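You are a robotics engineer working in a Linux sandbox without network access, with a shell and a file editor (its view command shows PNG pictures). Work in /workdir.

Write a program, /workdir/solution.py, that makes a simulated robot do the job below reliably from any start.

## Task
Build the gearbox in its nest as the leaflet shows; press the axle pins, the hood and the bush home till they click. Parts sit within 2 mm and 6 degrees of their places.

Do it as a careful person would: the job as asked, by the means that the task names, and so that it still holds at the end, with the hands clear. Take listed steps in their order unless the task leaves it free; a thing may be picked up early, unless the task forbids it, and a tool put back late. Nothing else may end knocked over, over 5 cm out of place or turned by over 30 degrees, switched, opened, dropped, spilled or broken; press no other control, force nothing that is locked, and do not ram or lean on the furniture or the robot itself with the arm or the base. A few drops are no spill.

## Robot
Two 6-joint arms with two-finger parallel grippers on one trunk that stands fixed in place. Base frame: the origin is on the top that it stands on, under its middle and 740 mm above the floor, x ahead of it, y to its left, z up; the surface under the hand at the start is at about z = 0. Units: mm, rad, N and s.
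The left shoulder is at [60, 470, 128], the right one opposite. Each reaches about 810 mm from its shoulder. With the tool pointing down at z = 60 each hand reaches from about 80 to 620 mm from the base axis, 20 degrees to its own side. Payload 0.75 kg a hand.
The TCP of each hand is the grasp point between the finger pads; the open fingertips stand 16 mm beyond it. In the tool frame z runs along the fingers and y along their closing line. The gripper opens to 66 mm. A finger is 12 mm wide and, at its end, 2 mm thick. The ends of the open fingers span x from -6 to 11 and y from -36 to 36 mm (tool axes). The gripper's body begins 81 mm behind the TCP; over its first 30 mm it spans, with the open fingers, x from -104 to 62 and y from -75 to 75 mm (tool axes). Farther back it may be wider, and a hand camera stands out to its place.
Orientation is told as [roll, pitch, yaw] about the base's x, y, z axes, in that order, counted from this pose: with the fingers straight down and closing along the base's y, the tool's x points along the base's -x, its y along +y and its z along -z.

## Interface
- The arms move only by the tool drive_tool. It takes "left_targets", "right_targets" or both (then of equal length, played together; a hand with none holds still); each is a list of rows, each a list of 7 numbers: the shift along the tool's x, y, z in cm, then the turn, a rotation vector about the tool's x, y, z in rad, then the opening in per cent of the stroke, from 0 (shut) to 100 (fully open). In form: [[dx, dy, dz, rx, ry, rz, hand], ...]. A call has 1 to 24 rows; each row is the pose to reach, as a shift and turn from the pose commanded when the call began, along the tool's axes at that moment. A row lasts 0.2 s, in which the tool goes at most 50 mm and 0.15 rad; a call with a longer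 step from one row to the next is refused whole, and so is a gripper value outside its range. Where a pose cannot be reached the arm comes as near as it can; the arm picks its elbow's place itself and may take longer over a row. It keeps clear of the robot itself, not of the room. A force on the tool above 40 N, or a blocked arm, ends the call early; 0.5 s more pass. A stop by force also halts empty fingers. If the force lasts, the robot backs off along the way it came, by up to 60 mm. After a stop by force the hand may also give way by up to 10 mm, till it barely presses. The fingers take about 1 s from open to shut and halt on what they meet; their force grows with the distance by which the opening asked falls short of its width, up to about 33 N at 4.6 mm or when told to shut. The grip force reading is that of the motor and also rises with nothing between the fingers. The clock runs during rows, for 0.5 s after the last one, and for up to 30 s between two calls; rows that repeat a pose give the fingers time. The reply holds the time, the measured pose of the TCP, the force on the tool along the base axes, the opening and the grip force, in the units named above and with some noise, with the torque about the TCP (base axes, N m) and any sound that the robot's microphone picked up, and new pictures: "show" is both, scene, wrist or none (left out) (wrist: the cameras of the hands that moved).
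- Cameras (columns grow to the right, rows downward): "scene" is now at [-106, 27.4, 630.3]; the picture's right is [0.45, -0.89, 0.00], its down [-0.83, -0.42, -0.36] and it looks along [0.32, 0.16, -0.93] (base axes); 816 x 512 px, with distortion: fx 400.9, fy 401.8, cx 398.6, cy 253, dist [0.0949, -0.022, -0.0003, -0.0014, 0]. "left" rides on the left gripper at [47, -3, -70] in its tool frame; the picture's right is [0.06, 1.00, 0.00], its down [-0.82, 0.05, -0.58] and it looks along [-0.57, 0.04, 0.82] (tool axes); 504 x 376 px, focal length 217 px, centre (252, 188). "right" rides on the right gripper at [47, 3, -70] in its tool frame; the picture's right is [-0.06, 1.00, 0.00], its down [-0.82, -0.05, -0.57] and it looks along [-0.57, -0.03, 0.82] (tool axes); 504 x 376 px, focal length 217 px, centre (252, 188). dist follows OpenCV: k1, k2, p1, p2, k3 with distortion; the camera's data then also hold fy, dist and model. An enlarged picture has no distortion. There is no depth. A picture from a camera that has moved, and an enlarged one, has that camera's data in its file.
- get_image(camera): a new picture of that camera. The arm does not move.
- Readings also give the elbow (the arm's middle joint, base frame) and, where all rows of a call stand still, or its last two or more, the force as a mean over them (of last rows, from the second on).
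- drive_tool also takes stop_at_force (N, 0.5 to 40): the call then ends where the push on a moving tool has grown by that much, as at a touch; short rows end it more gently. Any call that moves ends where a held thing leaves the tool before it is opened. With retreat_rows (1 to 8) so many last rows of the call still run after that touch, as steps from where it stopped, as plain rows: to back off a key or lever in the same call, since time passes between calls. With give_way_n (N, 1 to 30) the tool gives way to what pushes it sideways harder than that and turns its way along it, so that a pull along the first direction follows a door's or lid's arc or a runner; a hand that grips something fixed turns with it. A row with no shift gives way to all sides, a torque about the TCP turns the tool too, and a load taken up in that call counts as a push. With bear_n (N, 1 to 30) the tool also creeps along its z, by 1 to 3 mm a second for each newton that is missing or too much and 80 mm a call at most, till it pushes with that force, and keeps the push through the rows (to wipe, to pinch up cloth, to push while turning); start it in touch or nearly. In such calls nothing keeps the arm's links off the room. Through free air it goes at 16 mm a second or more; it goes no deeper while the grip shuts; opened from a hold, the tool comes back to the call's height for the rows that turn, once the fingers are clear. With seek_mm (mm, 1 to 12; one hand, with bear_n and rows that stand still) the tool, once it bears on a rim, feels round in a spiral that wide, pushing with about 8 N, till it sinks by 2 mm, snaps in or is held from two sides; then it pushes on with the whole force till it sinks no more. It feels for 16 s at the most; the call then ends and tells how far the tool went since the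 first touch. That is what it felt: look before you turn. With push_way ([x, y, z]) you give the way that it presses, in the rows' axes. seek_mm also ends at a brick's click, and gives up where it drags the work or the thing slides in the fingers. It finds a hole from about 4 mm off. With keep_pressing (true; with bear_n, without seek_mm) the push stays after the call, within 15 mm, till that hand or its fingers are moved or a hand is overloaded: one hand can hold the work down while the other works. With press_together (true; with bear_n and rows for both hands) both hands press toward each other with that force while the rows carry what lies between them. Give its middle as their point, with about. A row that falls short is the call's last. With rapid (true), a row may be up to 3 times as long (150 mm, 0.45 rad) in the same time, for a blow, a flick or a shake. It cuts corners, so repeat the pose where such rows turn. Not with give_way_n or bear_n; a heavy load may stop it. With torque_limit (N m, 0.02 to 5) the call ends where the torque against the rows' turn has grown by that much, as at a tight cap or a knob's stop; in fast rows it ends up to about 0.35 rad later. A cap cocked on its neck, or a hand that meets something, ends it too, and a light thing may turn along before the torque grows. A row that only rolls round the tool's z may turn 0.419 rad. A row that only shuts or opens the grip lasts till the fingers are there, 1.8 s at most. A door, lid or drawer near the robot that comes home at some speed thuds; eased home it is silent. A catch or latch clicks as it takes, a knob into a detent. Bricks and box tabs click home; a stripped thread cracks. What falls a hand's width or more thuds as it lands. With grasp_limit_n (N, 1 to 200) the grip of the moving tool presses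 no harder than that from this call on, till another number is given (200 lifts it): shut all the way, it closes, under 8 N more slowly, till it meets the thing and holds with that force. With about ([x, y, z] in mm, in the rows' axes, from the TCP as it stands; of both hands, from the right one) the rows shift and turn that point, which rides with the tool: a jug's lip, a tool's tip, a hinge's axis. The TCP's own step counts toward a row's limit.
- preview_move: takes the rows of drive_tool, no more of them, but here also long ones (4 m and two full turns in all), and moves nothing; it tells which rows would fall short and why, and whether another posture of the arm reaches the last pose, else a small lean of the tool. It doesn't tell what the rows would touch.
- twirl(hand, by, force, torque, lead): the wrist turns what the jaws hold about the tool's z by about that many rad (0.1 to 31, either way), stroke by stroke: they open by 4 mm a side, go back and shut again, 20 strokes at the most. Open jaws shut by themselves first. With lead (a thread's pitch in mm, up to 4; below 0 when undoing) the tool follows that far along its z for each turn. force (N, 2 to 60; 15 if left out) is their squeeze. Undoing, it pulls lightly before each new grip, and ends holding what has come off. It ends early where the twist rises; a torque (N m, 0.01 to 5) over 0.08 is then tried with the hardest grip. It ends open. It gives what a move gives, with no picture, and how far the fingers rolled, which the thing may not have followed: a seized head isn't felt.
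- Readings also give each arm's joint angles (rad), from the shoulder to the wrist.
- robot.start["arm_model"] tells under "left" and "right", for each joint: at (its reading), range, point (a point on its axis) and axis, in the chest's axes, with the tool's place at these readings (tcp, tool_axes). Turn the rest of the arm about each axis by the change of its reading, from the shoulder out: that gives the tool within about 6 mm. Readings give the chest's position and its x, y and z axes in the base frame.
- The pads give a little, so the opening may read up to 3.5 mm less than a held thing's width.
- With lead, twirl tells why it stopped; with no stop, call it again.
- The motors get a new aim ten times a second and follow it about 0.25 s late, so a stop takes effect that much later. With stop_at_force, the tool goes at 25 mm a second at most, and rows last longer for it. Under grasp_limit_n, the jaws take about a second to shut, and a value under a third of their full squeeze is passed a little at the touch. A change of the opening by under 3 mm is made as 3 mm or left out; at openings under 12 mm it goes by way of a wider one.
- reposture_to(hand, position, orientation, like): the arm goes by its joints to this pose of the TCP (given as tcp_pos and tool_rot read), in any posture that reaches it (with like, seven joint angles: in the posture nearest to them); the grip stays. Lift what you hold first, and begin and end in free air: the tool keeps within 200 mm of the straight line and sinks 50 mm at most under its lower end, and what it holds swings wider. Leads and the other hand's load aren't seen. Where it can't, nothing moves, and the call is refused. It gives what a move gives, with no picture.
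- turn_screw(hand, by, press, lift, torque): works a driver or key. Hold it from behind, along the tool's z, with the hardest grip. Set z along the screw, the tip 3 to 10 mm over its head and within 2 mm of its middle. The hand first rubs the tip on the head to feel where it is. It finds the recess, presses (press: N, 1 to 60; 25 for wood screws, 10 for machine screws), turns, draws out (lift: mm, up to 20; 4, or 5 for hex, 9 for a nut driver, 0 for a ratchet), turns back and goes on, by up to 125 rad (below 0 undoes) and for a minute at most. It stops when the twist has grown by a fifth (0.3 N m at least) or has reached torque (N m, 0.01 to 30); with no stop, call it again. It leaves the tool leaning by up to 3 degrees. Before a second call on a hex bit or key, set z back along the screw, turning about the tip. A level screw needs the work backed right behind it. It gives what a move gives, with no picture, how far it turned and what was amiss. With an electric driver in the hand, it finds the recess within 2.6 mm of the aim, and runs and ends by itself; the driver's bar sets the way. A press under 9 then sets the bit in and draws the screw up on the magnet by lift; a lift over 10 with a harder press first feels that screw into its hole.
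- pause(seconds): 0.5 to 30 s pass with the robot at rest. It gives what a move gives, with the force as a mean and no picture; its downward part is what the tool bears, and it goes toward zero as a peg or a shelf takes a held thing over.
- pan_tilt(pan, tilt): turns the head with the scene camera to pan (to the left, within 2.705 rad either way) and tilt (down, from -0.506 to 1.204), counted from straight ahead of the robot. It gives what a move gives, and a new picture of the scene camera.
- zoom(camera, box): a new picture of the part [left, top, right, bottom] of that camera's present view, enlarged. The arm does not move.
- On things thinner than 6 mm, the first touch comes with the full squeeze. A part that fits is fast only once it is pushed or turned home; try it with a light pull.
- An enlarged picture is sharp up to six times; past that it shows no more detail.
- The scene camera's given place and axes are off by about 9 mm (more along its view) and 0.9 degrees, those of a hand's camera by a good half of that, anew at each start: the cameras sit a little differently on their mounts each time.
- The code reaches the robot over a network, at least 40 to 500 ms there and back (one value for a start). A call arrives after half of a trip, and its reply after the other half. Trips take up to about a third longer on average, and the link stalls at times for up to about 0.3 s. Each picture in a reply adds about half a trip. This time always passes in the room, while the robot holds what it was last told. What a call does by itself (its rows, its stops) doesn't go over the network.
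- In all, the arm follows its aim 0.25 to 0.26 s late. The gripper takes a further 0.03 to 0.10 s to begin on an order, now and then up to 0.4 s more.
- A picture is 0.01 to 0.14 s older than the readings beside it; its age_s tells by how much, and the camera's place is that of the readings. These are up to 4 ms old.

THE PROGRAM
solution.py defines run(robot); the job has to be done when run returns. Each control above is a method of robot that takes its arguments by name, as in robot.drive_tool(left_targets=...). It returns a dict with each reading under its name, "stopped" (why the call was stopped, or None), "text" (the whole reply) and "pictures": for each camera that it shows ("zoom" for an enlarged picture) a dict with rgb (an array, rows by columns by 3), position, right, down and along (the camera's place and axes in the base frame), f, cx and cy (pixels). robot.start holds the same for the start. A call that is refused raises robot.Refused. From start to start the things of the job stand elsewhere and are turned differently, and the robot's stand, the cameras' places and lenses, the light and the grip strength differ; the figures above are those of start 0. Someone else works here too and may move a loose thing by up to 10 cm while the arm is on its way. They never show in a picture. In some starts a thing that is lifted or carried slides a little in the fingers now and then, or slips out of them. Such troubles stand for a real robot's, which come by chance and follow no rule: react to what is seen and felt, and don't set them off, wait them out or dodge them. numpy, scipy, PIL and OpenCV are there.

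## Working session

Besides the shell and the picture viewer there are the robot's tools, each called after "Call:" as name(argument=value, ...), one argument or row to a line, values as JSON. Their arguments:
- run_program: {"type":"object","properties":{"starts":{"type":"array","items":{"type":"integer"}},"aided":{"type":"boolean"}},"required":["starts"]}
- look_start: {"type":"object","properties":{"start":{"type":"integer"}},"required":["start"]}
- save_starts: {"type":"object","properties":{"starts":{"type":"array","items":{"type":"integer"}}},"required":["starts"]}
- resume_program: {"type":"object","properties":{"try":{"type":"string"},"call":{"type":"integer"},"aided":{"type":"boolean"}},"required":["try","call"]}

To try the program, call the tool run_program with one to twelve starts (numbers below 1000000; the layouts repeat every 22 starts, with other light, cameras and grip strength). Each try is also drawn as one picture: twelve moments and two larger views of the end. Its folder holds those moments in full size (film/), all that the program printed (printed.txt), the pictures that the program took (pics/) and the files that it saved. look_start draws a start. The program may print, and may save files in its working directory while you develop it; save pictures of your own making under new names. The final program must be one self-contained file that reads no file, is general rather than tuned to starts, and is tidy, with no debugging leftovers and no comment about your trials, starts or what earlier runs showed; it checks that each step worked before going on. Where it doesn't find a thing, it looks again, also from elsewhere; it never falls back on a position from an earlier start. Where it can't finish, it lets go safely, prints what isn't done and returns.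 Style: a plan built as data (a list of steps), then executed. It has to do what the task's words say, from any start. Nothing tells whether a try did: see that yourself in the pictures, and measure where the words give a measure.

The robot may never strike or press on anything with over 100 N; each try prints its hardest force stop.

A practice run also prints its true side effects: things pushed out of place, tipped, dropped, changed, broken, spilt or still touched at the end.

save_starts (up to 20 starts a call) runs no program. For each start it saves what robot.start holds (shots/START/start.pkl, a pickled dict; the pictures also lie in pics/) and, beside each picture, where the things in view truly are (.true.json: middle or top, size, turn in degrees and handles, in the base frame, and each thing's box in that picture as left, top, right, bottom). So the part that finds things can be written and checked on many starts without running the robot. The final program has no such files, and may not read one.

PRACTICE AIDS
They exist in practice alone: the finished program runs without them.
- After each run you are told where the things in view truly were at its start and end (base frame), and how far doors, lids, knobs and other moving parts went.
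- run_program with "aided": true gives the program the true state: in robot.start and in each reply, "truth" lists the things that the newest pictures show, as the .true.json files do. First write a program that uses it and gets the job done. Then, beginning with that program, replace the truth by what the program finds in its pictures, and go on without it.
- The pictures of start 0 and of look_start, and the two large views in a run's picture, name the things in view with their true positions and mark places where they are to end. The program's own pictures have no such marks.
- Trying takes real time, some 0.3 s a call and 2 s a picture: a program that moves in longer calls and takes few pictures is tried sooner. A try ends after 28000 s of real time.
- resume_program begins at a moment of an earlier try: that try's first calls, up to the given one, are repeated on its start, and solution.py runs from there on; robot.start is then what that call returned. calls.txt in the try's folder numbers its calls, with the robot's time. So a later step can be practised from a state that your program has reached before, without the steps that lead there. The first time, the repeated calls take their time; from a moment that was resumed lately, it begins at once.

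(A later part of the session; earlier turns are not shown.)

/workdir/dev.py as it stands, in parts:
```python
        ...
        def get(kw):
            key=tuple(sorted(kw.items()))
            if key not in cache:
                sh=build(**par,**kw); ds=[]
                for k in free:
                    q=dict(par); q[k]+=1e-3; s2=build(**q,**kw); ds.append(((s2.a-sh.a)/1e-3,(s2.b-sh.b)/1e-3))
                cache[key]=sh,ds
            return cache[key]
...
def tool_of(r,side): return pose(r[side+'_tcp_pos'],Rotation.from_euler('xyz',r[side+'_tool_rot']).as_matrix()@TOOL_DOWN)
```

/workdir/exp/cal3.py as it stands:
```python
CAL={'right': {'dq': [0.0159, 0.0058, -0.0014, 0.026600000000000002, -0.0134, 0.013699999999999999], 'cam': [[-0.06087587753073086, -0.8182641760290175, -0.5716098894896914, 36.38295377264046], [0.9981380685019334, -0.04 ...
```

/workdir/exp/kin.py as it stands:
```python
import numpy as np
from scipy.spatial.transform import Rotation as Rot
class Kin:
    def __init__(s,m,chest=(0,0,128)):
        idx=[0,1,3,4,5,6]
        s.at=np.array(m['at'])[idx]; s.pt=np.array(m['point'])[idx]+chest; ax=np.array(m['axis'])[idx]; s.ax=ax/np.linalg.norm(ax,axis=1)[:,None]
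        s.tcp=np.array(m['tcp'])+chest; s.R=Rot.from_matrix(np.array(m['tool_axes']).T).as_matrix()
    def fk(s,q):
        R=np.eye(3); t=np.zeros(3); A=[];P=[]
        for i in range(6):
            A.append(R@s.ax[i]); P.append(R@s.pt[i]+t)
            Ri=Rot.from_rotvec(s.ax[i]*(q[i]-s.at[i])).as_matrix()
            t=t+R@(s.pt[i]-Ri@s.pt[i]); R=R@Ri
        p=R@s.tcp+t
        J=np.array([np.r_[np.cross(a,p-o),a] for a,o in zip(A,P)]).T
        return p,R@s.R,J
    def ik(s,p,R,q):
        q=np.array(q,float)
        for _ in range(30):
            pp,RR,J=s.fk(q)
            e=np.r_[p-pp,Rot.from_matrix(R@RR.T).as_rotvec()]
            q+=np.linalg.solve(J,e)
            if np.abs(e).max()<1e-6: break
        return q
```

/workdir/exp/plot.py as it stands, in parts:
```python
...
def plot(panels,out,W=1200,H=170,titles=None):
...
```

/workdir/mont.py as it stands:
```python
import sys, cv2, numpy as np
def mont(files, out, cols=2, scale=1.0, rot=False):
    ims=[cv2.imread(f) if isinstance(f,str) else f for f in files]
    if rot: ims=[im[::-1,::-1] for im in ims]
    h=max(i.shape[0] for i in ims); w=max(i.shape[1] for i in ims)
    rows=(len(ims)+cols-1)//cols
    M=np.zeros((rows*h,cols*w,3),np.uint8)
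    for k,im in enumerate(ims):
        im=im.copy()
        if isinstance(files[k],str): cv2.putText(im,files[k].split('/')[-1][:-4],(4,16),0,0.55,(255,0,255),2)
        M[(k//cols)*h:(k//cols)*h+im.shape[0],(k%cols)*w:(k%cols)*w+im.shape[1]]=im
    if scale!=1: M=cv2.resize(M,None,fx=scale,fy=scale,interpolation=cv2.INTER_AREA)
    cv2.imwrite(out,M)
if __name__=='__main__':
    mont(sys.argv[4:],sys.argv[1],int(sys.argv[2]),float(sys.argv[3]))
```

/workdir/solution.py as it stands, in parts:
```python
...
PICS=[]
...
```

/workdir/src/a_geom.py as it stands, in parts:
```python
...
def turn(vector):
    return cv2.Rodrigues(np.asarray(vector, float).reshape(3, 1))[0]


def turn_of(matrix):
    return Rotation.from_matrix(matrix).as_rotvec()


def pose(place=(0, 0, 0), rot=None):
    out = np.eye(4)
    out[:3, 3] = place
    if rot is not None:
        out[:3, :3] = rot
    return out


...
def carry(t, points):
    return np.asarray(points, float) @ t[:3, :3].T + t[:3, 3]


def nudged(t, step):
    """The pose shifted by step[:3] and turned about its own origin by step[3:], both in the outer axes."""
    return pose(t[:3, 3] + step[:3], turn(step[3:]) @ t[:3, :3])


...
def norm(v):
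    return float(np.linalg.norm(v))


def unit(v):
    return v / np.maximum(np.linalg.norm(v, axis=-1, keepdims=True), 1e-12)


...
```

Call:
run_program(
  starts=[3],
)

```text
start 3: the program ran to its end; ended at 266 s after 219 calls; force stops 0; side effects: none; picture: runs/008_start3/film.png
truly, at the start (base frame, mm): gear housing middle [64.0, -153.0, 20.0], turned -16.0 degrees; white gear middle [179.0, 237.0, 18.0], turned 89.0 degrees; yellow gear middle [180.0, 297.0, 18.0], turned 89.0 degrees; red gear middle [179.0, 177.0, 18.0], turned 89.0 degrees; output gear middle [235.0, 41.0, 10.0], turned -130.0 degrees; worm motor middle [265.0, -186.0, 8.0], turned -15.0 degrees; motor driver board middle [179.0, -360.0, 7.0], turned 15.0 degrees; gearbox hood middle [-48.0, 186.0, 10.0], turned 37.0 degrees; output bush middle [306.0, -284.0, 6.0], turned -47.0 degrees; gear parts board middle [134.0, 237.0, 9.0], turned 89.0 degrees; housing parts board middle [100.0, -220.0, 6.0], turned 85.0 degrees
truly, at the end (base frame, mm): gear housing middle [64.0, -153.0, 20.0], turned -16.0 degrees; white gear middle [179.0, 237.0, 18.0], turned 89.0 degrees; yellow gear middle [180.0, 297.0, 18.0], turned 89.0 degrees; red gear middle [179.0, 177.0, 18.0], turned 89.0 degrees; output gear middle [235.0, 41.0, 10.0], turned -130.0 degrees; worm motor middle [265.0, -186.0, 8.0], turned -15.0 degrees; motor driver board middle [179.0, -360.0, 7.0], turned 15.0 degrees; axle pin middle [99.0, 167.0, 17.0], turned 89.0 degrees; axle pin middle [99.0, 202.0, 17.0], turned 89.0 degrees; axle pin middle [99.0, 237.0, 17.0], turned 89.0 degrees; gearbox hood middle [-48.0, 186.0, 10.0], turned 37.0 degrees; output bush middle [306.0, -284.0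, 6.0], turned -47.0 degrees; gear parts board middle [134.0, 237.0, 9.0], turned 89.0 degrees; gearbox leaflet middle [-173.0, -152.0, 133.0], turned 88.0 degrees
```

```bash
cd /workdir; d=$(ls -d runs/* | tail -1); echo $d; python3 mont.py v/a.png 5 0.75 $d/p*motor*.png $d/p*driver*.png $d/p*bush*.png $d/p*outgear*.png;  python3 mont.py v/b.png 5 0.75 $d/p*white*.png $d/p*red*.png $d/p*yellow*.png $d/p*pin*.png
```

```text
runs/008_start3
```

View /workdir/v/a.png

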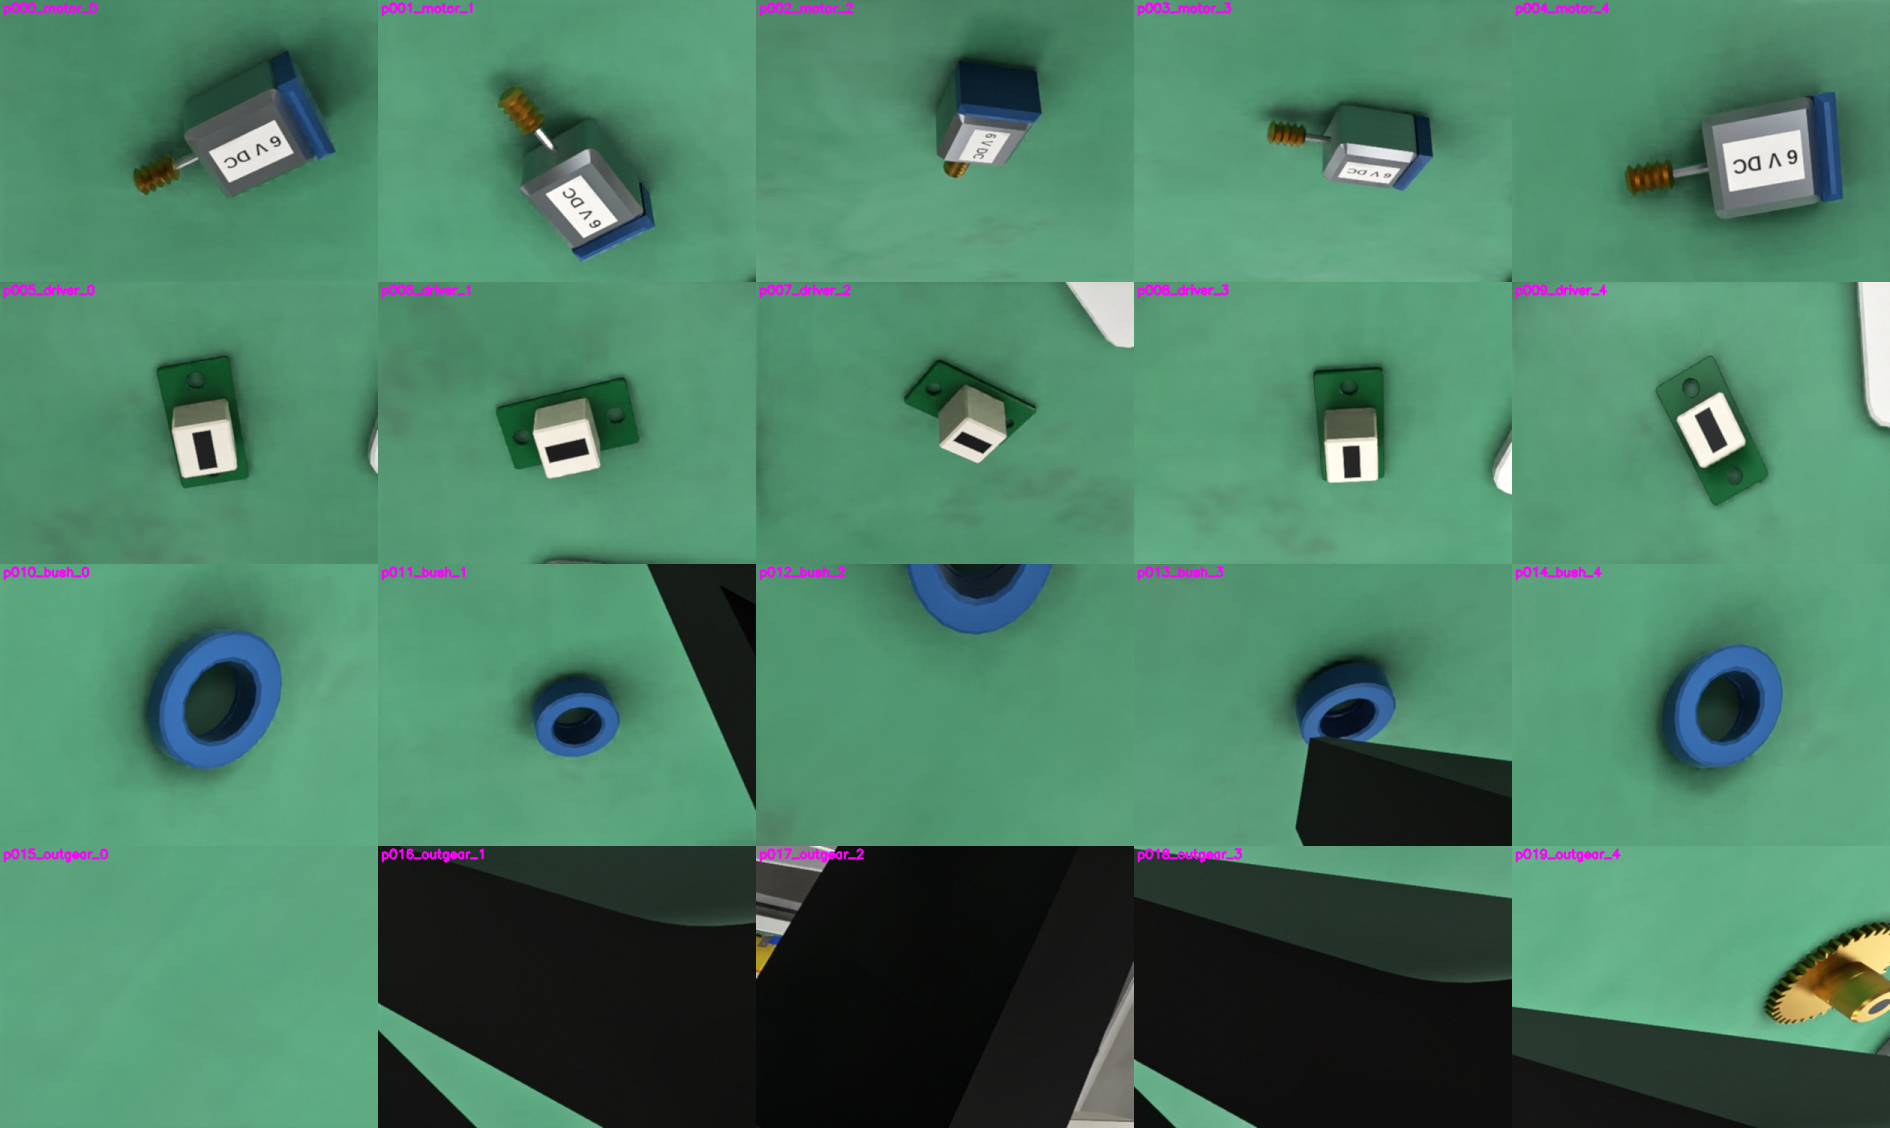

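View /workdir/v/b.png

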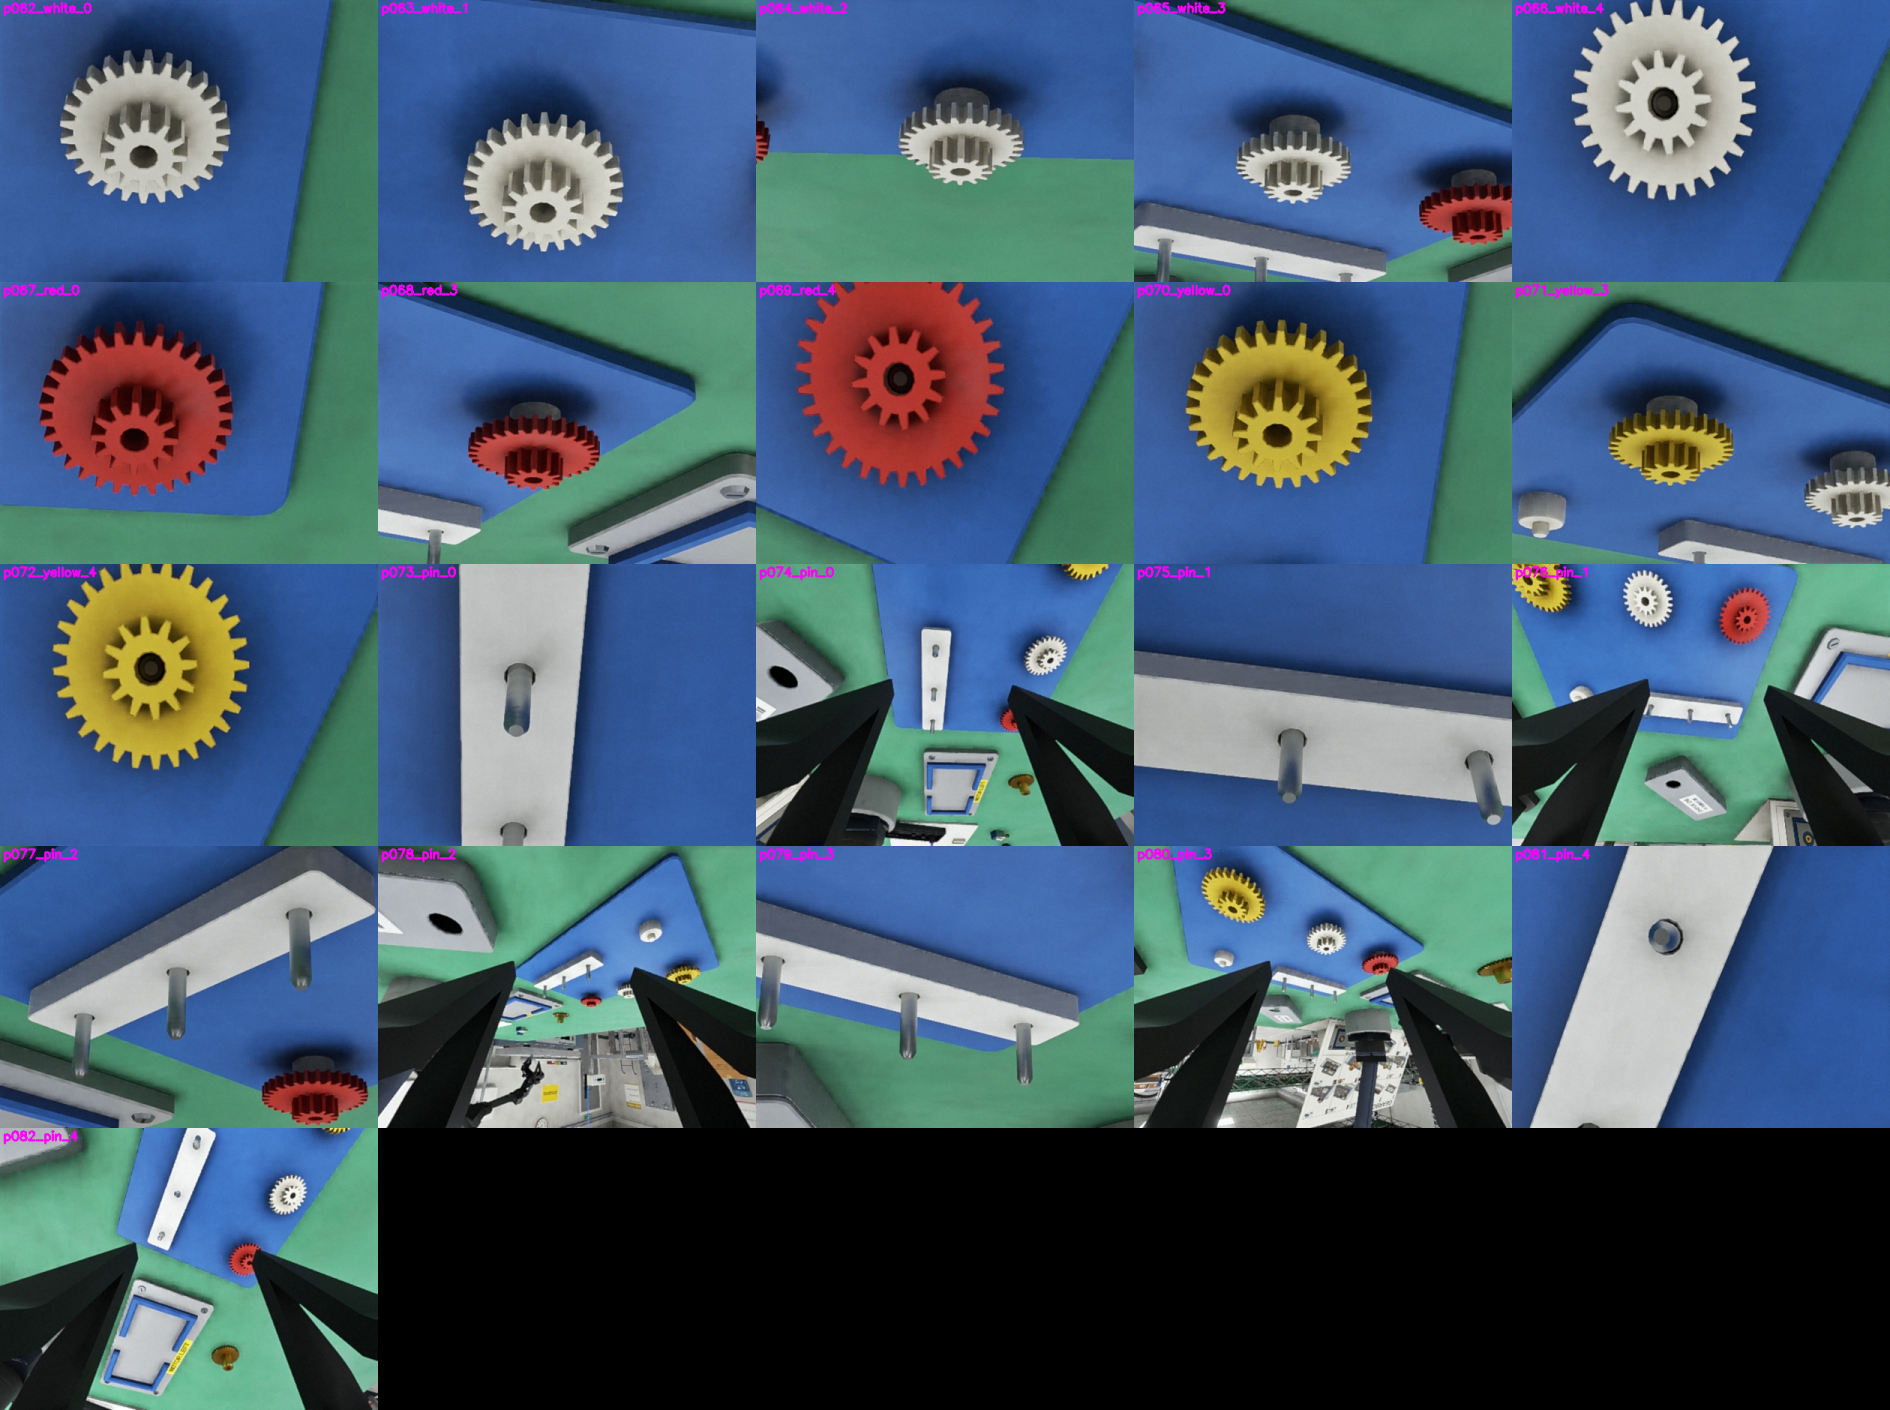

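```bash
cd /workdir; python3 - <<'EOF'
from dev import *
L=pickle.load(open('runs/008_start3/log.pkl','rb'))
last=0
for k,l in enumerate(L):
    s=l['side']; e=gap(tool_of(l['r'],s),pose(l['p'],l['R']))*[1,1,1,57.3,57.3,57.3]
    extra=[x for x in l['r']['text'].split('\n') if not x.startswith(('left_','right_','clock','chest','head')) and 'allow a turn' not in x]
    if extra or l['r']['stopped'] or abs(norm(e[:3])-last)>15: print(k,s,l['p'].round(0),e.round(1),l['r']['stopped'],extra,l['r'][s+'_joint angles'])
    last=norm(e[:3])
print(L[-1]['r'].keys())
EOF
d=runs/008_start3; python3 mont.py v/a.png 4 0.9 $d/p*housing*.png
```

```text
16 right [ 142. -373.   51.] [ 0.4  2.7 51.2  0.4 -0.7 -0.3] None ["right hand out of reach, approached as far as the arm can: row 1 (row 1: the arm would meet the robot's body; short by 22.0 mm and 0.0 rad)"] [0.925, -0.737, 0.0, 2.606, -0.03, 1.271, 0.752]
21 right [ 132. -434.  103.] [ -8.5  58.   30.8   1.9  -0.9 -37.3] None ["right hand out of reach, approached as far as the arm can: row 8 (row 8: the arm would meet the robot's body; short by 12.0 mm and 0.14 rad)"] [1.937, -1.03, 0.0, 2.676, -0.48, 1.543, 1.672]
22 right [ 131. -434.   50.] [ -8.   57.2  83.    1.7  -1.  -37.1] None ["right hand out of reach, approached as far as the arm can: row 1 (row 1: the arm would meet the robot's body; short by 24.0 mm and 0.0 rad)"] [1.936, -1.03, 0.0, 2.679, -0.482, 1.543, 1.667]
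23 right [ 195. -362.  111.] [ 17.6  -2.1  76.8   1.7  -0.8 -37.3] None [] [0.483, -0.464, 0.0, 2.166, 0.113, 1.6, 0.597]
25 right [ 273. -313.  111.] [ 29.9 -60.5  79.    1.1   0.4 -37.7] None [] [0.379, -0.304, 0.0, 2.016, 0.0, 1.44, 0.503]
31 right [ 278. -377.  109.] [ -6.6 -47.4  74.7   1.3   0.2 -37.7] None [] [-0.051, -0.712, 0.0, 2.379, 0.309, 1.164, -0.792]
33 right [ 321. -284.  112.] [ 39.  -96.1  76.9   1.7  -0.5 -37.4] None [] [0.284, -0.01, 0.0, 1.728, 0.012, 1.627, 0.058]
35 right [232.  -4. 113.] [ 231.7 -105.5   88.7    1.3   -0.1  -38.4] None ['right hand out of reach, approached as far as the arm can: row 10 (row 10: the arm is stretched; short by 6.0 mm and 0.0 rad)'] [0.735, 0.852, 0.0, 0.309, -0.016, 1.977, 0.175]
37 right [283.  15. 113.] [ 203.1 -128.6   58.9    1.8   -0.7  -80.1] None ['right hand out of reach, approached as far as the arm can: row 7 (row 7: the arm is stretched; short by 8.0 mm and 0.122 rad)'] [0.702, 0.941, 0.0, 0.237, -0.017, 1.96, -0.613]
39 right [165.   1.  94.] [304.4 -50.8  42.   -8.6   8.1 -27.9] None ['right hand out of reach, approached as far as the arm can: row 11 (row 11: the arm is stretched; short by 3.0 mm and 0.052 rad)'] [0.906, 0.998, 0.0, 0.284, -0.325, 1.789, 0.84]
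42 right [279. -50. 110.] [261.9 -93.   33.3  -9.3   8.  -32.5] None ['right hand out of reach, approached as far as the arm can: row 13 (row 13: the arm is stretched; short by 7.0 mm and 0.07 rad)'] [0.492, 1.005, 0.0, 0.243, 0.321, 1.838, -0.833]
45 right [236.  18. 104.] [ 302.5 -157.3   29.2   27.6    7.    -9. ] None ['right hand out of reach, approached as far as the arm can: row 1 (row 1: the arm is stretched; short by 7.0 mm and 0.07 rad)'] [0.508, 1.019, 0.0, 0.248, 0.298, 1.831, -0.813]
46 right [246.  42.  74.] [ 292.3 -180.8   57.8   27.7    7.6   -9.8] None ['right hand out of reach, approached as far as the arm can: row 1 (row 1: the arm is stretched; short by 18.0 mm and 0.0 rad)'] [0.508, 1.03, 0.0, 0.23, 0.297, 1.838, -0.81]
47 right [  53. -197.  112.] [ 256.  -142.6  -26.5   27.4    8.2   -9.5] None [] [0.126, -0.11, 0.0, 2.3, 0.592, 1.073, -1.286]
53 right [  43. -245.   94.] [ 241.1 -123.8  -42.3   28.     8.1   -8.8] None [] [-0.223, -0.07, 0.0, 2.606, 1.042, 1.033, -2.065]
59 right [  80. -143.  119.] [ 258.7 -157.2  -13.4   27.5    8.8   -9.7] None [] [0.347, 0.019, 0.0, 2.011, 0.353, 1.211, -0.946]
63 right [131. -25.  98.] [ 278.2 -171.1   42.5   27.8    7.6  -10. ] None [] [0.466, 0.204, 0.0, 1.679, 0.503, 1.141, -1.112]
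65 right [207.   0. 111.] [ 284.4 -186.2   39.4   27.2    7.5   -9.9] None [] [0.34, 0.702, 0.0, 0.923, 0.677, 1.716, -2.498]
69 right [170. -60. 135.] [ 273.5 -185.7    0.    27.4    9.5  -10. ] None [] [0.182, 0.356, 0.0, 1.642, 0.885, 1.375, -2.053]
70 right [ 330. -330.  250.] [ 233.3 -222.2 -146.5   28.6    7.5   -9.4] None [] [-0.332, 0.77, 0.0, 0.885, 0.452, 1.738, -0.147]
71 left [177. 256. 112.] [ 2.1  0.4  4.8 -0.8 -0.7  0.7] None [] [0.976, -0.342, 0.0, 2.309, 0.115, 1.121, -0.555]
dict_keys(['stopped', 'text', 'clock', 'left_tcp_pos', 'left_tool_rot', 'left_wrist_force', 'left_mean force', 'left_torque', 'left_opening', 'left_finger_force', 'left_joint angles', 'left_elbow', 'right_tcp_pos', 'right_tool_rot', 'right_wrist_force', 'right_mean force', 'right_torque', 'right_opening', 'right_finger_force', 'right_joint angles', 'right_elbow', "left joints allow a turn about the tool's z of", 'chest position', 'chest axes', 'head pan, tilt', 'pictures'])
```

```bash
cd /workdir; python3 - <<'EOF'
from dev import *
from kin import Kin
S=pickle.load(open('shots/3/start.pkl','rb'))
for side,runs in (('right',['006','007']),('left',['007','008'])):
    K=Kin(S['arm_model'][side]); X=[];Y=[];Gq=[]
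    for run in runs:
        for l in pickle.load(open(f'runs/{run}_start3/log.pkl','rb')):
            if l['side']!=side: continue
            r=l['r']; t=tool_of(r,side); q=K.ik(t[:3,3],t[:3,:3],np.array(r[side+'_joint angles'])[[0,1,3,4,5,6]])
            qc=K.ik(l['p'],l['R'],q); J=K.fk(q)[2]
            w=np.r_[np.array(r[side+'_wrist_force'])/1e3,r[side+'_torque']]
            X.append(qc-q);Y.append(-J.T@w); Gq.append(J[2])
    X,Y,Gq=map(np.array,(X,Y,Gq))
    pan=[]
    for j in range(6):
        A=np.c_[X[:,j],np.ones(len(X))]; c=np.linalg.lstsq(A,Y[:,j],rcond=None)[0]
        print(side,j,'kp',c,'res',np.std(Y[:,j]-A@c).round(3),'-> mrad',(np.std(Y[:,j]-A@c)/c[0]*1e3).round(1),'lag range',np.percentile(X[:,j],[2,50,98])*1e3)
        o=np.argsort(X[:,j]); pan.append([(X[o,j]*1e3,Y[o,j]*1e3)])
    if side=='right': plot(pan,'v/b.png',W=800,H=150)
EOF
```

```text
right 0 kp [53.    0.09] res 0.268 -> mrad 5.1 lag range [-6.17 -1.92  5.44]
right 1 kp [34.32  0.12] res 1.295 -> mrad 37.7 lag range [-38.13   0.7   12.28]
right 2 kp [214.19  -0.12] res 1.706 -> mrad 8.0 lag range [-17.46   1.02  17.97]
right 3 kp [-3.88  0.02] res 0.124 -> mrad -32.0 lag range [ 2.76  8.72 12.89]
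right 4 kp [-82.56  -0.1 ] res 1.409 -> mrad -17.1 lag range [-13.69   0.49   9.69]
right 5 kp [1.64 0.  ] res 0.023 -> mrad 14.1 lag range [-8.97 -5.44  3.61]
left 0 kp [-11.77  -0.01] res 0.315 -> mrad -26.7 lag range [-12.75  -0.81   7.79]
left 1 kp [37.18 -0.25] res 1.077 -> mrad 29.0 lag range [-30.23   4.5   21.35]
left 2 kp [167.24   0.1 ] res 1.64 -> mrad 9.8 lag range [-20.56  -1.55  15.19]
left 3 kp [-5.7   0.07] res 0.212 -> mrad -37.2 lag range [-10.33   7.36  24.62]
left 4 kp [-31.25   0.05] res 1.206 -> mrad -38.6 lag range [-13.78   0.7   15.67]
left 5 kp [-0.06  0.  ] res 0.031 -> mrad -549.2 lag range [-25.52  -5.15  16.91]
```

View /workdir/v/b.png

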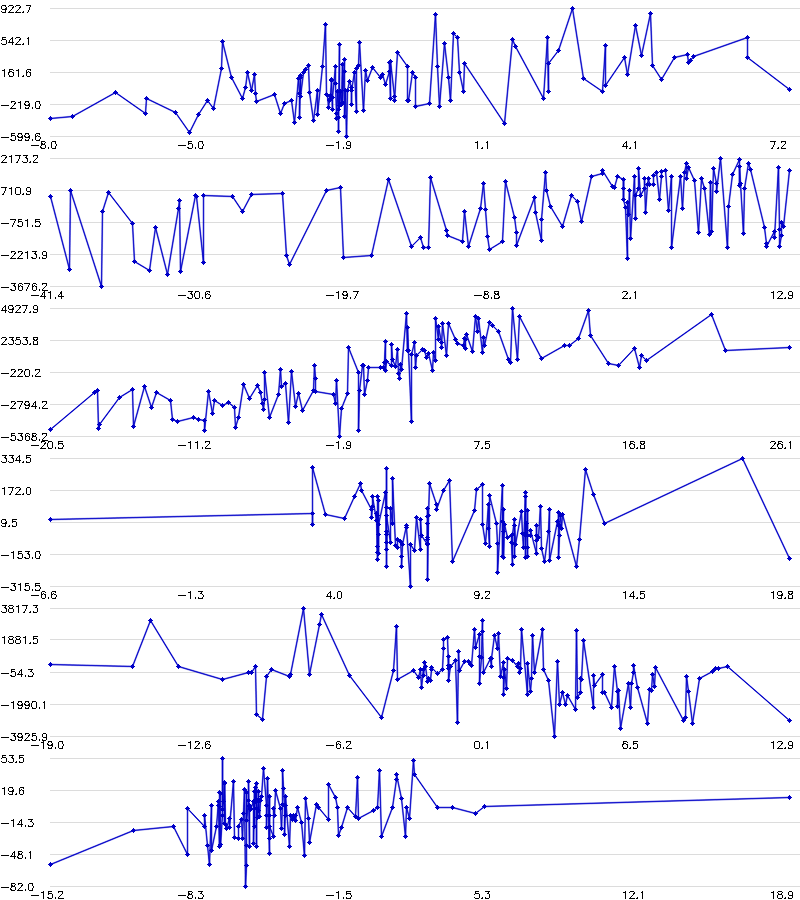

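```bash
cd /workdir; python3 - <<'EOF'
from dev import *
from kin import Kin
S=pickle.load(open('shots/3/start.pkl','rb'))
for side,runs in (('right',['006','007']),('left',['007','008'])):
    K=Kin(S['arm_model'][side]); D=[]
    for run in runs:
        for l in pickle.load(open(f'runs/{run}_start3/log.pkl','rb')):
            if l['side']!=side: continue
            r=l['r']; t=tool_of(r,side); q=K.ik(t[:3,3],t[:3,:3],np.array(r[side+'_joint angles'])[[0,1,3,4,5,6]])
            qc=K.ik(l['p'],l['R'],q); J=K.fk(q)[2].copy(); J[:3]/=1e3
            D.append((qc-q,J,np.array(r[side+'_wrist_force']),np.array(r[side+'_torque'])))
    def fit(name,op):
        A=np.vstack([np.c_[-op(J)*lag,-op(J)] for lag,J,F,M in D]); b=np.concatenate([F for _,_,F,_ in D])
        c=np.linalg.lstsq(A,b,rcond=1e-5)[0]; print(side,name,c,(b-A@c).reshape(-1,3).std(0),b.reshape(-1,3).std(0))
    fit('pos',lambda J:np.linalg.pinv(J[:3].T))
    fit('full',lambda J:np.linalg.pinv(J.T)[:3])
    for w in (0.03,0.1,0.3):
        fit(f'damp{w}',lambda J:(np.linalg.solve(J@J.T+np.diag([0,0,0,1,1,1])/w**2*0.01,J))[:3])
    A=np.array([np.r_[lag,1] for lag,*_ in D[:100]]); b=np.array([np.r_[F,M] for _,_,F,M in D[:100]])
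    if side=='right':
        c=np.linalg.lstsq(A,b,rcond=None)[0]; print(c,(b-A@c).std(0))
EOF
```

```text
right pos [  73.35  104.77  382.35   25.42  199.63   -9.91    0.81   -2.6     5.07   -1.02   -7.06 2459.16] [1.16 4.5  2.37] [1.72 7.95 2.98]
right full [ 53.76  90.73 101.73 647.07  -4.26  -6.32  -4.81   0.65   0.01  -1.67   0.14   4.85] [1.23 4.23 1.57] [1.72 7.95 2.98]
right damp0.03 [  85.7   106.72  354.04    5.54  201.57 -245.05    0.31   -3.13    4.74   -3.38   -7.71   16.38] [1.23 4.47 2.35] [1.72 7.95 2.98]
right damp0.1 [104.03 118.43 223.03  29.07 133.31 -52.22   1.09  -4.97   0.09  -2.3   -8.31  -0.56] [1.13 4.1  2.29] [1.72 7.95 2.98]
right damp0.3 [136.97 112.45 114.03 192.04  24.57 -39.02   0.34 -11.5  -10.04  -2.3  -13.12  -0.22] [1.31 3.82 1.67] [1.72 7.95 2.98]
[[ 290.68  479.48    4.36    8.79   -0.67    5.39]
 [ -57.63 -290.85  135.08    2.34   -0.63   -0.29]
 [ 136.24  888.27  336.16  -13.7     1.77   -0.67]
 [  -1.63  -86.88  -18.13    1.38   -0.53    4.01]
 [  45.47  261.29   71.91   26.16   -6.52    0.35]
 [-106.18 -260.18   22.77   -8.91    0.96   -0.9 ]
 [  -0.43   -0.91    1.22   -0.12    0.05   -0.04]] [0.55 2.49 0.94 0.12 0.03 0.02]
left pos [  9.25  67.64 236.79  25.7   72.87  -1.59  -0.18  -0.31   0.14   0.21  -0.2  507.57] [2.09 4.4  2.31] [3.   6.2  4.14]
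left full [-6.88 69.89 89.24 10.13 13.39 -3.95  0.09 -0.31 -0.31  0.07 -0.02 -0.09] [2.08 4.07 2.07] [3.   6.2  4.14]
left damp0.03 [-23.4   68.94 222.86  32.08  69.92 462.5   -0.19  -0.6    0.4    0.15  -0.66   0.8 ] [2.08 4.4  2.23] [3.   6.2  4.14]
left damp0.1 [-48.76  74.27 165.91  52.76  50.34 109.31  -0.01  -2.42  -0.33  -0.24  -2.75   0.04] [2.03 4.14 2.08] [3.   6.2  4.14]
left damp0.3 [-12.37  75.28 104.    97.73  26.65   1.49   0.12  -1.88  -1.59  -0.55  -1.76  -0.2 ] [2.07 4.1  1.89] [3.   6.2  4.14]
```

```bash
cd /workdir; python3 - <<'EOF'
from dev import *
P=pickle.load(open('runs/007_start3/pics.pkl','rb'))
print(P[1]['r'].keys())
for side in('left','right'):
    pp=[p for p in P if p['tag']==side+'_nest']
    A=[];b=[]
    for p in pp:
        t=tool_of(p['r'],side); A.append(np.c_[t[:3,:3],np.eye(3)]); b.append(p['meta']['position']-t[:3,3])
    A=np.vstack(A);b=np.concatenate(b); c=np.linalg.lstsq(A,b,rcond=None)[0]; print(c,(b-A@c).std())
EOF
cat > src/d_arm.py <<'EOF'


# ---------------------------------------------------------------- the arms

STROKE = 66.0
TCP_TO_TIP = pose((2.5, 0, 16))
JOINTS = [0, 1, 3, 4, 5, 6]
JOINT_SETS = [np.flatnonzero([(n >> j) & 1 for j in range(6)]) for n in range(1, 64)]
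PLAY = np.array([4.0, 17.0, 10.0, 6.0, 5.0, 5.0]) * 1e-3
SAG = np.array([0.0, -7.0, 0.0, 8.0, 0.0, -4.0]) * 1e-3


class Blocked(Exception):
    """The arm could not get where it was sent."""


class Chain:
    """Kinematics of one arm, from the joint angles to the grip frame."""

    def __init__(self, model, chest):
        self.rest = np.array(model["at"])[JOINTS]
        self.range = np.array(model["range"])[JOINTS]
        self.points = np.array(model["point"])[JOINTS] + chest
        self.axes = unit(np.array(model["axis"])[JOINTS])
        tool = Rotation.from_matrix(np.array(model["tool_axes"]).T).as_matrix()
        self.end = pose(np.array(model["tcp"]) + chest, tool) @ TCP_TO_TIP

    def forward(self, q):
        rot, shift = np.eye(3), np.zeros(3)
        axes, points = np.zeros((6, 3)), np.zeros((6, 3))
        for j in range(6):
            axes[j], points[j] = rot @ self.axes[j], rot @ self.points[j] + shift
            rot = rot @ turn(self.axes[j] * (q[j] - self.rest[j]))
            shift = points[j] - rot @ self.points[j]
        end = pose(shift, rot) @ self.end
        return end, np.vstack([np.cross(axes, end[:3, 3] - points).T, axes.T])

    def solve(self, target, q):
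        """Joint angles near q for a pose, or None."""
        scale = np.array([1, 1, 1, 200, 200, 200.0])
        for _ in range(25):
            end, jac = self.forward(q)
            miss = gap(target, end) * scale
            if np.abs(miss).max() < 0.005:
                return q
            jac = jac * scale[:, None]
            step = np.linalg.solve(jac.T @ jac + np.eye(6) * 4, jac.T @ miss)
            q = q + step * min(1.0, 0.4 / np.abs(step).max())
        return None


class Arm:
    """One arm, steered in joint space against the play that friction gives each joint."""

    def __init__(self, robot, side):
        self.robot, self.side = robot, side
        self.chain = Chain(robot.start["arm_model"][side], np.array(robot.start["chest position"]))
        self.offsets = np.zeros(6)
        self.mount = np.eye(4)
        self.jaws = 100.0
        self.take(robot.start)
        self.aim = self.q.copy()
        self.play = PLAY.copy()
        self.doubt = np.tile(np.diag([0.01 ** 2, 0.003 ** 2]), (6, 1, 1))

    def take(self, reply):
        self.reply = reply
        tool = Rotation.from_euler("xyz", reply[self.side + "_tool_rot"]).as_matrix() @ TOOL_DOWN
        self.read = pose(reply[self.side + "_tcp_pos"], tool) @ TCP_TO_TIP
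        angles = np.array(reply[self.side + "_joint angles"])[JOINTS]
        solved = self.chain.solve(self.read, angles)
        self.q = angles if solved is None else solved
        self.opening = float(reply[self.side + "_opening"])
        self.force = np.array(reply[self.side + "_wrist_force"], float)

    @property
    def grip(self):
        """Where the grip frame truly is, as far as the calibration tells."""
        return self.chain.forward(self.q + self.offsets)[0]

    def angles_along(self, poses):
        """Readings that put the grip at each pose in turn."""
        q, out = self.q + self.offsets, []
        for target in poses:
            q = self.chain.solve(target, q)
            if q is None or np.any(q - self.offsets < self.chain.range[:, 0]) or np.any(q - self.offsets > self.chain.range[:, 1]):
                raise Blocked("the %s hand cannot reach there" % self.side)
            out.append(q - self.offsets)
        return out

    def rows_for(self, aims, jaws):
        back = inv(self.chain.forward(self.aim)[0] @ inv(TCP_TO_TIP))
        tools = [back @ self.chain.forward(q)[0] @ inv(TCP_TO_TIP) for q in aims]
        return [[float(v) for v in np.r_[t[:3, 3] / 10, turn_of(t[:3, :3]), jaws]] for t in tools]

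    def send(self, aims, **options):
        """Plays joint aims as rows; returns whether all of them ran."""
        fine, last = [], self.aim
        for aim in aims:
            step = gap(self.chain.forward(aim)[0], self.chain.forward(last)[0])
            parts = int(max(norm(step[:3]) / 44, norm(step[3:]) / 0.14)) + 1
            fine += [last + (aim - last) * k / parts for k in range(1, parts + 1)]
            last = aim
        for first in range(0, len(fine), 24):
            batch = fine[first:first + 24]
            reply = self.robot.drive_tool(**{self.side + "_targets": self.rows_for(batch, self.jaws)}, **options)
            self.take(reply)
            self.doubt[:, 0, 0] += np.square(0.01 * np.abs(batch[-1] - self.aim).max() + 0.0004)
            self.aim = batch[-1]
            if reply["stopped"] or "out of reach" in reply["text"]:
                self.aim = self.q + SAG
                self.doubt[:] = np.diag([0.012 ** 2, 0.002 ** 2])
                return False
        return True

    def follow(self, path, hold=1, **options):
        """Leads the joints along a path of readings, each aim ahead of it by the joint's play."""
        aims, side, mark = [], np.zeros(6), self.q.copy()
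        for q in path:
            moved = np.abs(q - mark) > 0.0003
            side = np.where(moved, np.sign(q - mark), side)
            mark = np.where(moved, q, mark)
            aims.append(q + SAG + self.play * side)
        before = self.q
        if not self.send(aims + aims[-1:] * hold + [path[-1] + SAG], **options):
            return False
        for j in range(6):
            way = side[j] or np.sign(self.q[j] - before[j]) * (abs(self.q[j] - before[j]) > 0.004)
            if way:
                seen = np.array([1.0, way])
                gain = self.doubt[j] @ seen / (seen @ self.doubt[j] @ seen + 0.0012 ** 2)
                surprise = path[-1][j] - self.q[j] + self.play[j] * (side[j] - way)
                self.aim[j] -= gain[0] * surprise
                self.play[j] = np.clip(self.play[j] + gain[1] * surprise, 0.4 * PLAY[j], 2.0 * PLAY[j])
                self.doubt[j] -= np.outer(gain, seen @ self.doubt[j])
                self.doubt[j] += np.diag([0.0005 ** 2, 0.0002 ** 2])
        return True

    def line(self, target, pace=30.0, **options):
        """A straight move of the grip; pace in mm a row."""
        start = self.grip
        step = gap(target, start)
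        parts = int(max(norm(step[:3]) / pace, norm(step[3:]) / 0.12)) + 1
        return self.follow(self.angles_along([nudged(start, step * k / parts) for k in range(1, parts + 1)]), **options)

    def trim(self, target, within):
        """One correction toward a pose by as few joints as will do; within is (across, upward, angle)."""
        end, jac = self.chain.forward(self.q + self.offsets)
        scale = 1 / np.repeat(within, (2, 1, 3))
        miss, jac = gap(target, end) * scale, jac * scale[:, None]
        jolt = np.square(jac * (0.0004 + 0.05 * self.play)).sum(0)
        best, least = None, np.inf
        for joints in JOINT_SETS:
            step = np.linalg.lstsq(jac[:, joints], miss, rcond=None)[0]
            cost = np.square(miss - jac[:, joints] @ step).sum() + jolt[joints].sum()
            if cost < least:
                best, least = (joints, step), cost
        q = self.q.copy()
        q[best[0]] += best[1]
        return self.follow([q])

    def near(self, target, within):
        miss = gap(target, self.grip)
        return norm(miss[:2]) < within[0] and abs(miss[2]) < within[1] and norm(miss[3:]) < within[2]

    def settle(self, target, within=(0.5, 1.0, 0.012), tries=8):
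        for _ in range(tries):
            if self.near(target, within) or not self.trim(target, within):
                break
        return self.near(target, within)

    def set_jaws(self, opening, **options):
        self.jaws = float(np.clip(100 * opening / STROKE, 0, 100))
        self.send([self.aim], **options)
EOF
cat > exp/devlog.py <<'EOF'


import pickle, time
LOG=[];PICS=[]
def strip(r):
    o={k:v for k,v in r.items() if k!='pictures'}
    o['pictures']={c:{a:b for a,b in p.items() if a!='rgb'} for c,p in (r.get('pictures') or {}).items()}
    return o
_out=open('out.txt','w')
def say(*a):
    print(*[np.round(x,2) if isinstance(x,(np.ndarray,float)) else x for x in a],file=_out,flush=True)
np.set_printoptions(suppress=True,linewidth=200)
DEG=np.array([1,1,1,57.3,57.3,57.3])
def keep(r,tag,**more):
    for c,p in r['pictures'].items():
        n=len(PICS); cv2.imwrite(f'p{n:03d}_{tag}.png',p['rgb'][:,:,::-1])
        PICS.append(dict(file=f'p{n:03d}_{tag}.png',cam=c,tag=tag,meta={a:b for a,b in p.items() if a!='rgb'},r=strip(r),log=len(LOG),**more))
def save():
    pickle.dump(LOG,open('log.pkl','wb')); pickle.dump(PICS,open('pics.pkl','wb'))
EOF
cat > exp/look2.py <<'EOF'
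class Eye(Arm):
    def __init__(s,robot,side):
        super().__init__(robot,side); s.offsets=np.array(CAL[side]['dq']); s.mount=inv(TCP_TO_TIP)@np.array(CAL[side]['cam'])
    def view(s,target,yaw,lean,d,up=0.0):
        R=turn((0,0,np.radians(yaw)))@turn((0,-np.radians(lean),0))@TOOL_DOWN
        ray=s.mount[:3,:3]@np.array([0,-np.sin(up),np.cos(up)])
        T=pose(np.array(target)-R@(s.mount[:3,3]+ray*d),R)
        if norm(T[:2,3]-s.grip[:2,3])>50 and s.grip[2,3]<70: s.line(nudged(s.grip,np.r_[0,0,45,0,0,0]))
        hi=T.copy(); hi[2,3]=max(hi[2,3]+25,min(s.grip[2,3],100)); a=s.line(hi); b=s.line(T)
        say('view',a,b,gap(T,s.grip)*DEG)
    def shot(s,pt,z,tag):
        C=s.grip@s.mount; c=carry(inv(C),pt); u,v=252+216.9*c[0]/c[2],188+216.9*c[1]/c[2]
        w,h=504/z,376/z; l=int(np.clip(u-w/2,0,504-w)); t=int(np.clip(v-h/2,0,376-h))
        keep(s.robot.zoom(camera=s.side,box=[l,t,int(l+w),int(t+h)]),tag,frame=C,side=s.side,q=s.q)
    def full(s,tag):
        keep(s.robot.get_image(camera=s.side),tag,frame=s.grip@s.mount,side=s.side,q=s.q)
def along(c,yaw,x,y=0): a=np.radians(yaw); return np.array(c)+[x*np.cos(a)-y*np.sin(a),x*np.sin(a)+y*np.cos(a),0]
def down(x,y,z,yaw): return pose((x,y,z),turn((0,0,np.radians(yaw)))@TOOL_DOWN)
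EOF
cat > exp/e4.py <<'EOF'
def run(robot):
  try:
    L,Rr=Eye(robot,'left'),Eye(robot,'right')
    L.line(down(330,330,250,0))
    V=[(0,0,135,0),(85,0,135,0),(-45,28,180,0),(45,28,180,0),(20,-12,135,0.35)]
    for name,c,base in (('bush',[306,-284,6],30),('outgear',[235,41,10],70)):
        for k,(yaw,lean,d,up) in enumerate(V):
            Rr.view(c,base+yaw,lean,d,up); Rr.shot(c,5 if name=='bush' else 4,f'{name}_{k}')
    H=[64,-153,15]
    for k,(yaw,lean,d,up) in enumerate([(74,0,150,0),(164,0,160,0),(74,20,180,0),(130,22,185,0),(74,-12,150,.35),(5,0,165,0)]):
        Rr.view(H,yaw,lean,d,up); Rr.full(f'housing_{k}')
        for x in(-42,0,42): Rr.shot(along(H,-16,x),3,f'housing_{k}')
    N=[120,23,8]
    for k,(yaw,lean,d,up) in enumerate([(90,0,140,0),(170,20,165,0),(120,22,175,0)]):
        Rr.view(N,yaw,lean,d,up); Rr.full(f'nest_{k}')
        for x,y in((0,-30),(0,30),(-62,-25),(62,25),(62,-25)): Rr.shot(along(N,90,x,y),4,f'nest_{k}')
    rng=np.random.default_rng(1)
    Rr.view(N,90,0,140)
    for k in range(14):
        T=down(120+rng.uniform(-6,6),23+rng.uniform(-6,6),rng.uniform(28,50),90)
        Rr.line(T,pace=10); say('line',gap(T,Rr.grip)*DEG)
        for n in range(8):
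            if Rr.near(T,(0.3,0.8,0.01)): break
            q0=Rr.q; Rr.trim(T,(0.3,0.8,0.01)); say('   ',gap(T,Rr.grip)*DEG,((Rr.q-q0)*1e3).round(0))
        Rr.full('servo'); Rr.shot(along(N,90,-20,-30),4,'servo'); Rr.shot(along(N,90,-20,30),4,'servo')
        Rr.take(robot.pause(seconds=2)); say(' rest',gap(T,Rr.grip)*DEG,Rr.play*1e3)
  finally: save()
EOF
cat src/*.py exp/devlog.py exp/cal3.py exp/look2.py exp/e4.py > solution.py
```

```text
dict_keys(['stopped', 'text', '6.00 times; it has an f, cx and cy of its own', 'pictures'])
[ 47.44  -2.82 -69.61   0.14  -0.83   0.33] 0.15561014934298575
[ 47.78   2.87 -69.67  -0.19  -0.36  -0.51] 0.15705269976164052
```

Call:
run_program(
  starts=[3],
)

```text
start 3: the program crashed; ended at 65 s after 37 calls; force stops 0; side effects: none; picture: runs/009_start3/film.png
truly, at the start (base frame, mm): gear housing middle [64.0, -153.0, 20.0], turned -16.0 degrees; white gear middle [179.0, 237.0, 18.0], turned 89.0 degrees; yellow gear middle [180.0, 297.0, 18.0], turned 89.0 degrees; red gear middle [179.0, 177.0, 18.0], turned 89.0 degrees; output gear middle [235.0, 41.0, 10.0], turned -130.0 degrees; worm motor middle [265.0, -186.0, 8.0], turned -15.0 degrees; motor driver board middle [179.0, -360.0, 7.0], turned 15.0 degrees; gearbox hood middle [-48.0, 186.0, 10.0], turned 37.0 degrees; output bush middle [306.0, -284.0, 6.0], turned -47.0 degrees; gear parts board middle [134.0, 237.0, 9.0], turned 89.0 degrees; housing parts board middle [100.0, -220.0, 6.0], turned 85.0 degrees
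truly, at the end (base frame, mm): gear housing middle [64.0, -153.0, 20.0], turned -16.0 degrees; white gear middle [179.0, 237.0, 18.0], turned 89.0 degrees; yellow gear middle [180.0, 297.0, 18.0], turned 89.0 degrees; red gear middle [179.0, 177.0, 18.0], turned 89.0 degrees; output gear middle [235.0, 41.0, 10.0], turned -130.0 degrees; worm motor middle [265.0, -186.0, 8.0], turned -15.0 degrees; motor driver board middle [179.0, -360.0, 7.0], turned 15.0 degrees; gearbox hood middle [-48.0, 186.0, 10.0], turned 37.0 degrees; output bush middle [306.0, -284.0, 6.0], turned -47.0 degrees; housing parts board middle [100.0, -220.0, 6.0], turned 85.0 degrees; gear parts board middle [134.0, 237.0, 9.0], turned 89.0 degrees
Traceback (most recent call last):
  File "solution.py", line 641, in run
    Rr.view(c,base+yaw,lean,d,up); Rr.shot(c,5 if name=='bush' else 4,f'{name}_{k}')
    ~~~~~~~^^^^^^^^^^^^^^^^^^^^^^
  File "solution.py", line 624, in view
    hi=T.copy(); hi[2,3]=max(hi[2,3]+25,min(s.grip[2,3],100)); a=s.line(hi); b=s.line(T)
                                                                 ~~~~~~^^^^
  File "solution.py", line 565, in line
    return self.follow(self.angles_along([nudged(start, step * k / parts) for k in range(1, parts + 1)]), **options)
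                       ~~~~~~~~~~~~~~~~~^^^^^^^^^^^^^^^^^^^^^^^^^^^^^^^^^^^^^^^^^^^^^^^^^^^^^^^^^^^^^^^^
  File "solution.py", line 508, in angles_along
    raise Blocked("the %s hand cannot reach there" % self.side)
<run_path>.Blocked: the right hand cannot reach there
```

```bash
cd /workdir; d=$(ls -d runs/* | tail -1); echo $d; cat $d/out.txt | sed 's/  */ /g'; python3 mont.py v/a.png 5 0.75 $d/p*bush*.png $d/p*outgear*.png
```

```text
runs/009_start3
view True True [ 1.04 -0.87 -0.22 0.18 -0.22 0.3 ]
view True True [ 2.93 0.51 2.27 0.11 -0.35 -0.01]
view True True [ 0.31 3.78 1.49 -0.12 0.14 -0.05]
view True True [1.66 2. 1.16 0.13 0.11 0.19]
view True True [-1.23 -0.53 -1.96 0.04 0.06 0.14]
view True True [ 1.22 -0.87 2.08 0.12 -0. -0.26]
view True True [-2.37 1.08 1.89 0. 0.24 0.03]
view True True [ 0.57 -0.92 1.03 -0.21 0.12 0.1 ]
view True True [0.26 1.26 3.44 0.22 0.18 0.15]
```

```bash
cd /workdir; python3 - <<'EOF'
s=open('exp/e4.py').read()
a=s.index("    V=[(0,0,135"); b=s.index("    H=[64")
s=s[:a]+s[b:]
open('exp/e4.py','w').write(s)
s=open('exp/look2.py').read()
s=s.replace("a=s.line(hi); b=s.line(T)\n","\n        try: a=s.line(hi); b=s.line(T)\n        except Blocked: a=b=None\n")
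open('exp/look2.py','w').write(s)
EOF
cat src/*.py exp/devlog.py exp/cal3.py exp/look2.py exp/e4.py > solution.py
```

```text
(no output)
```

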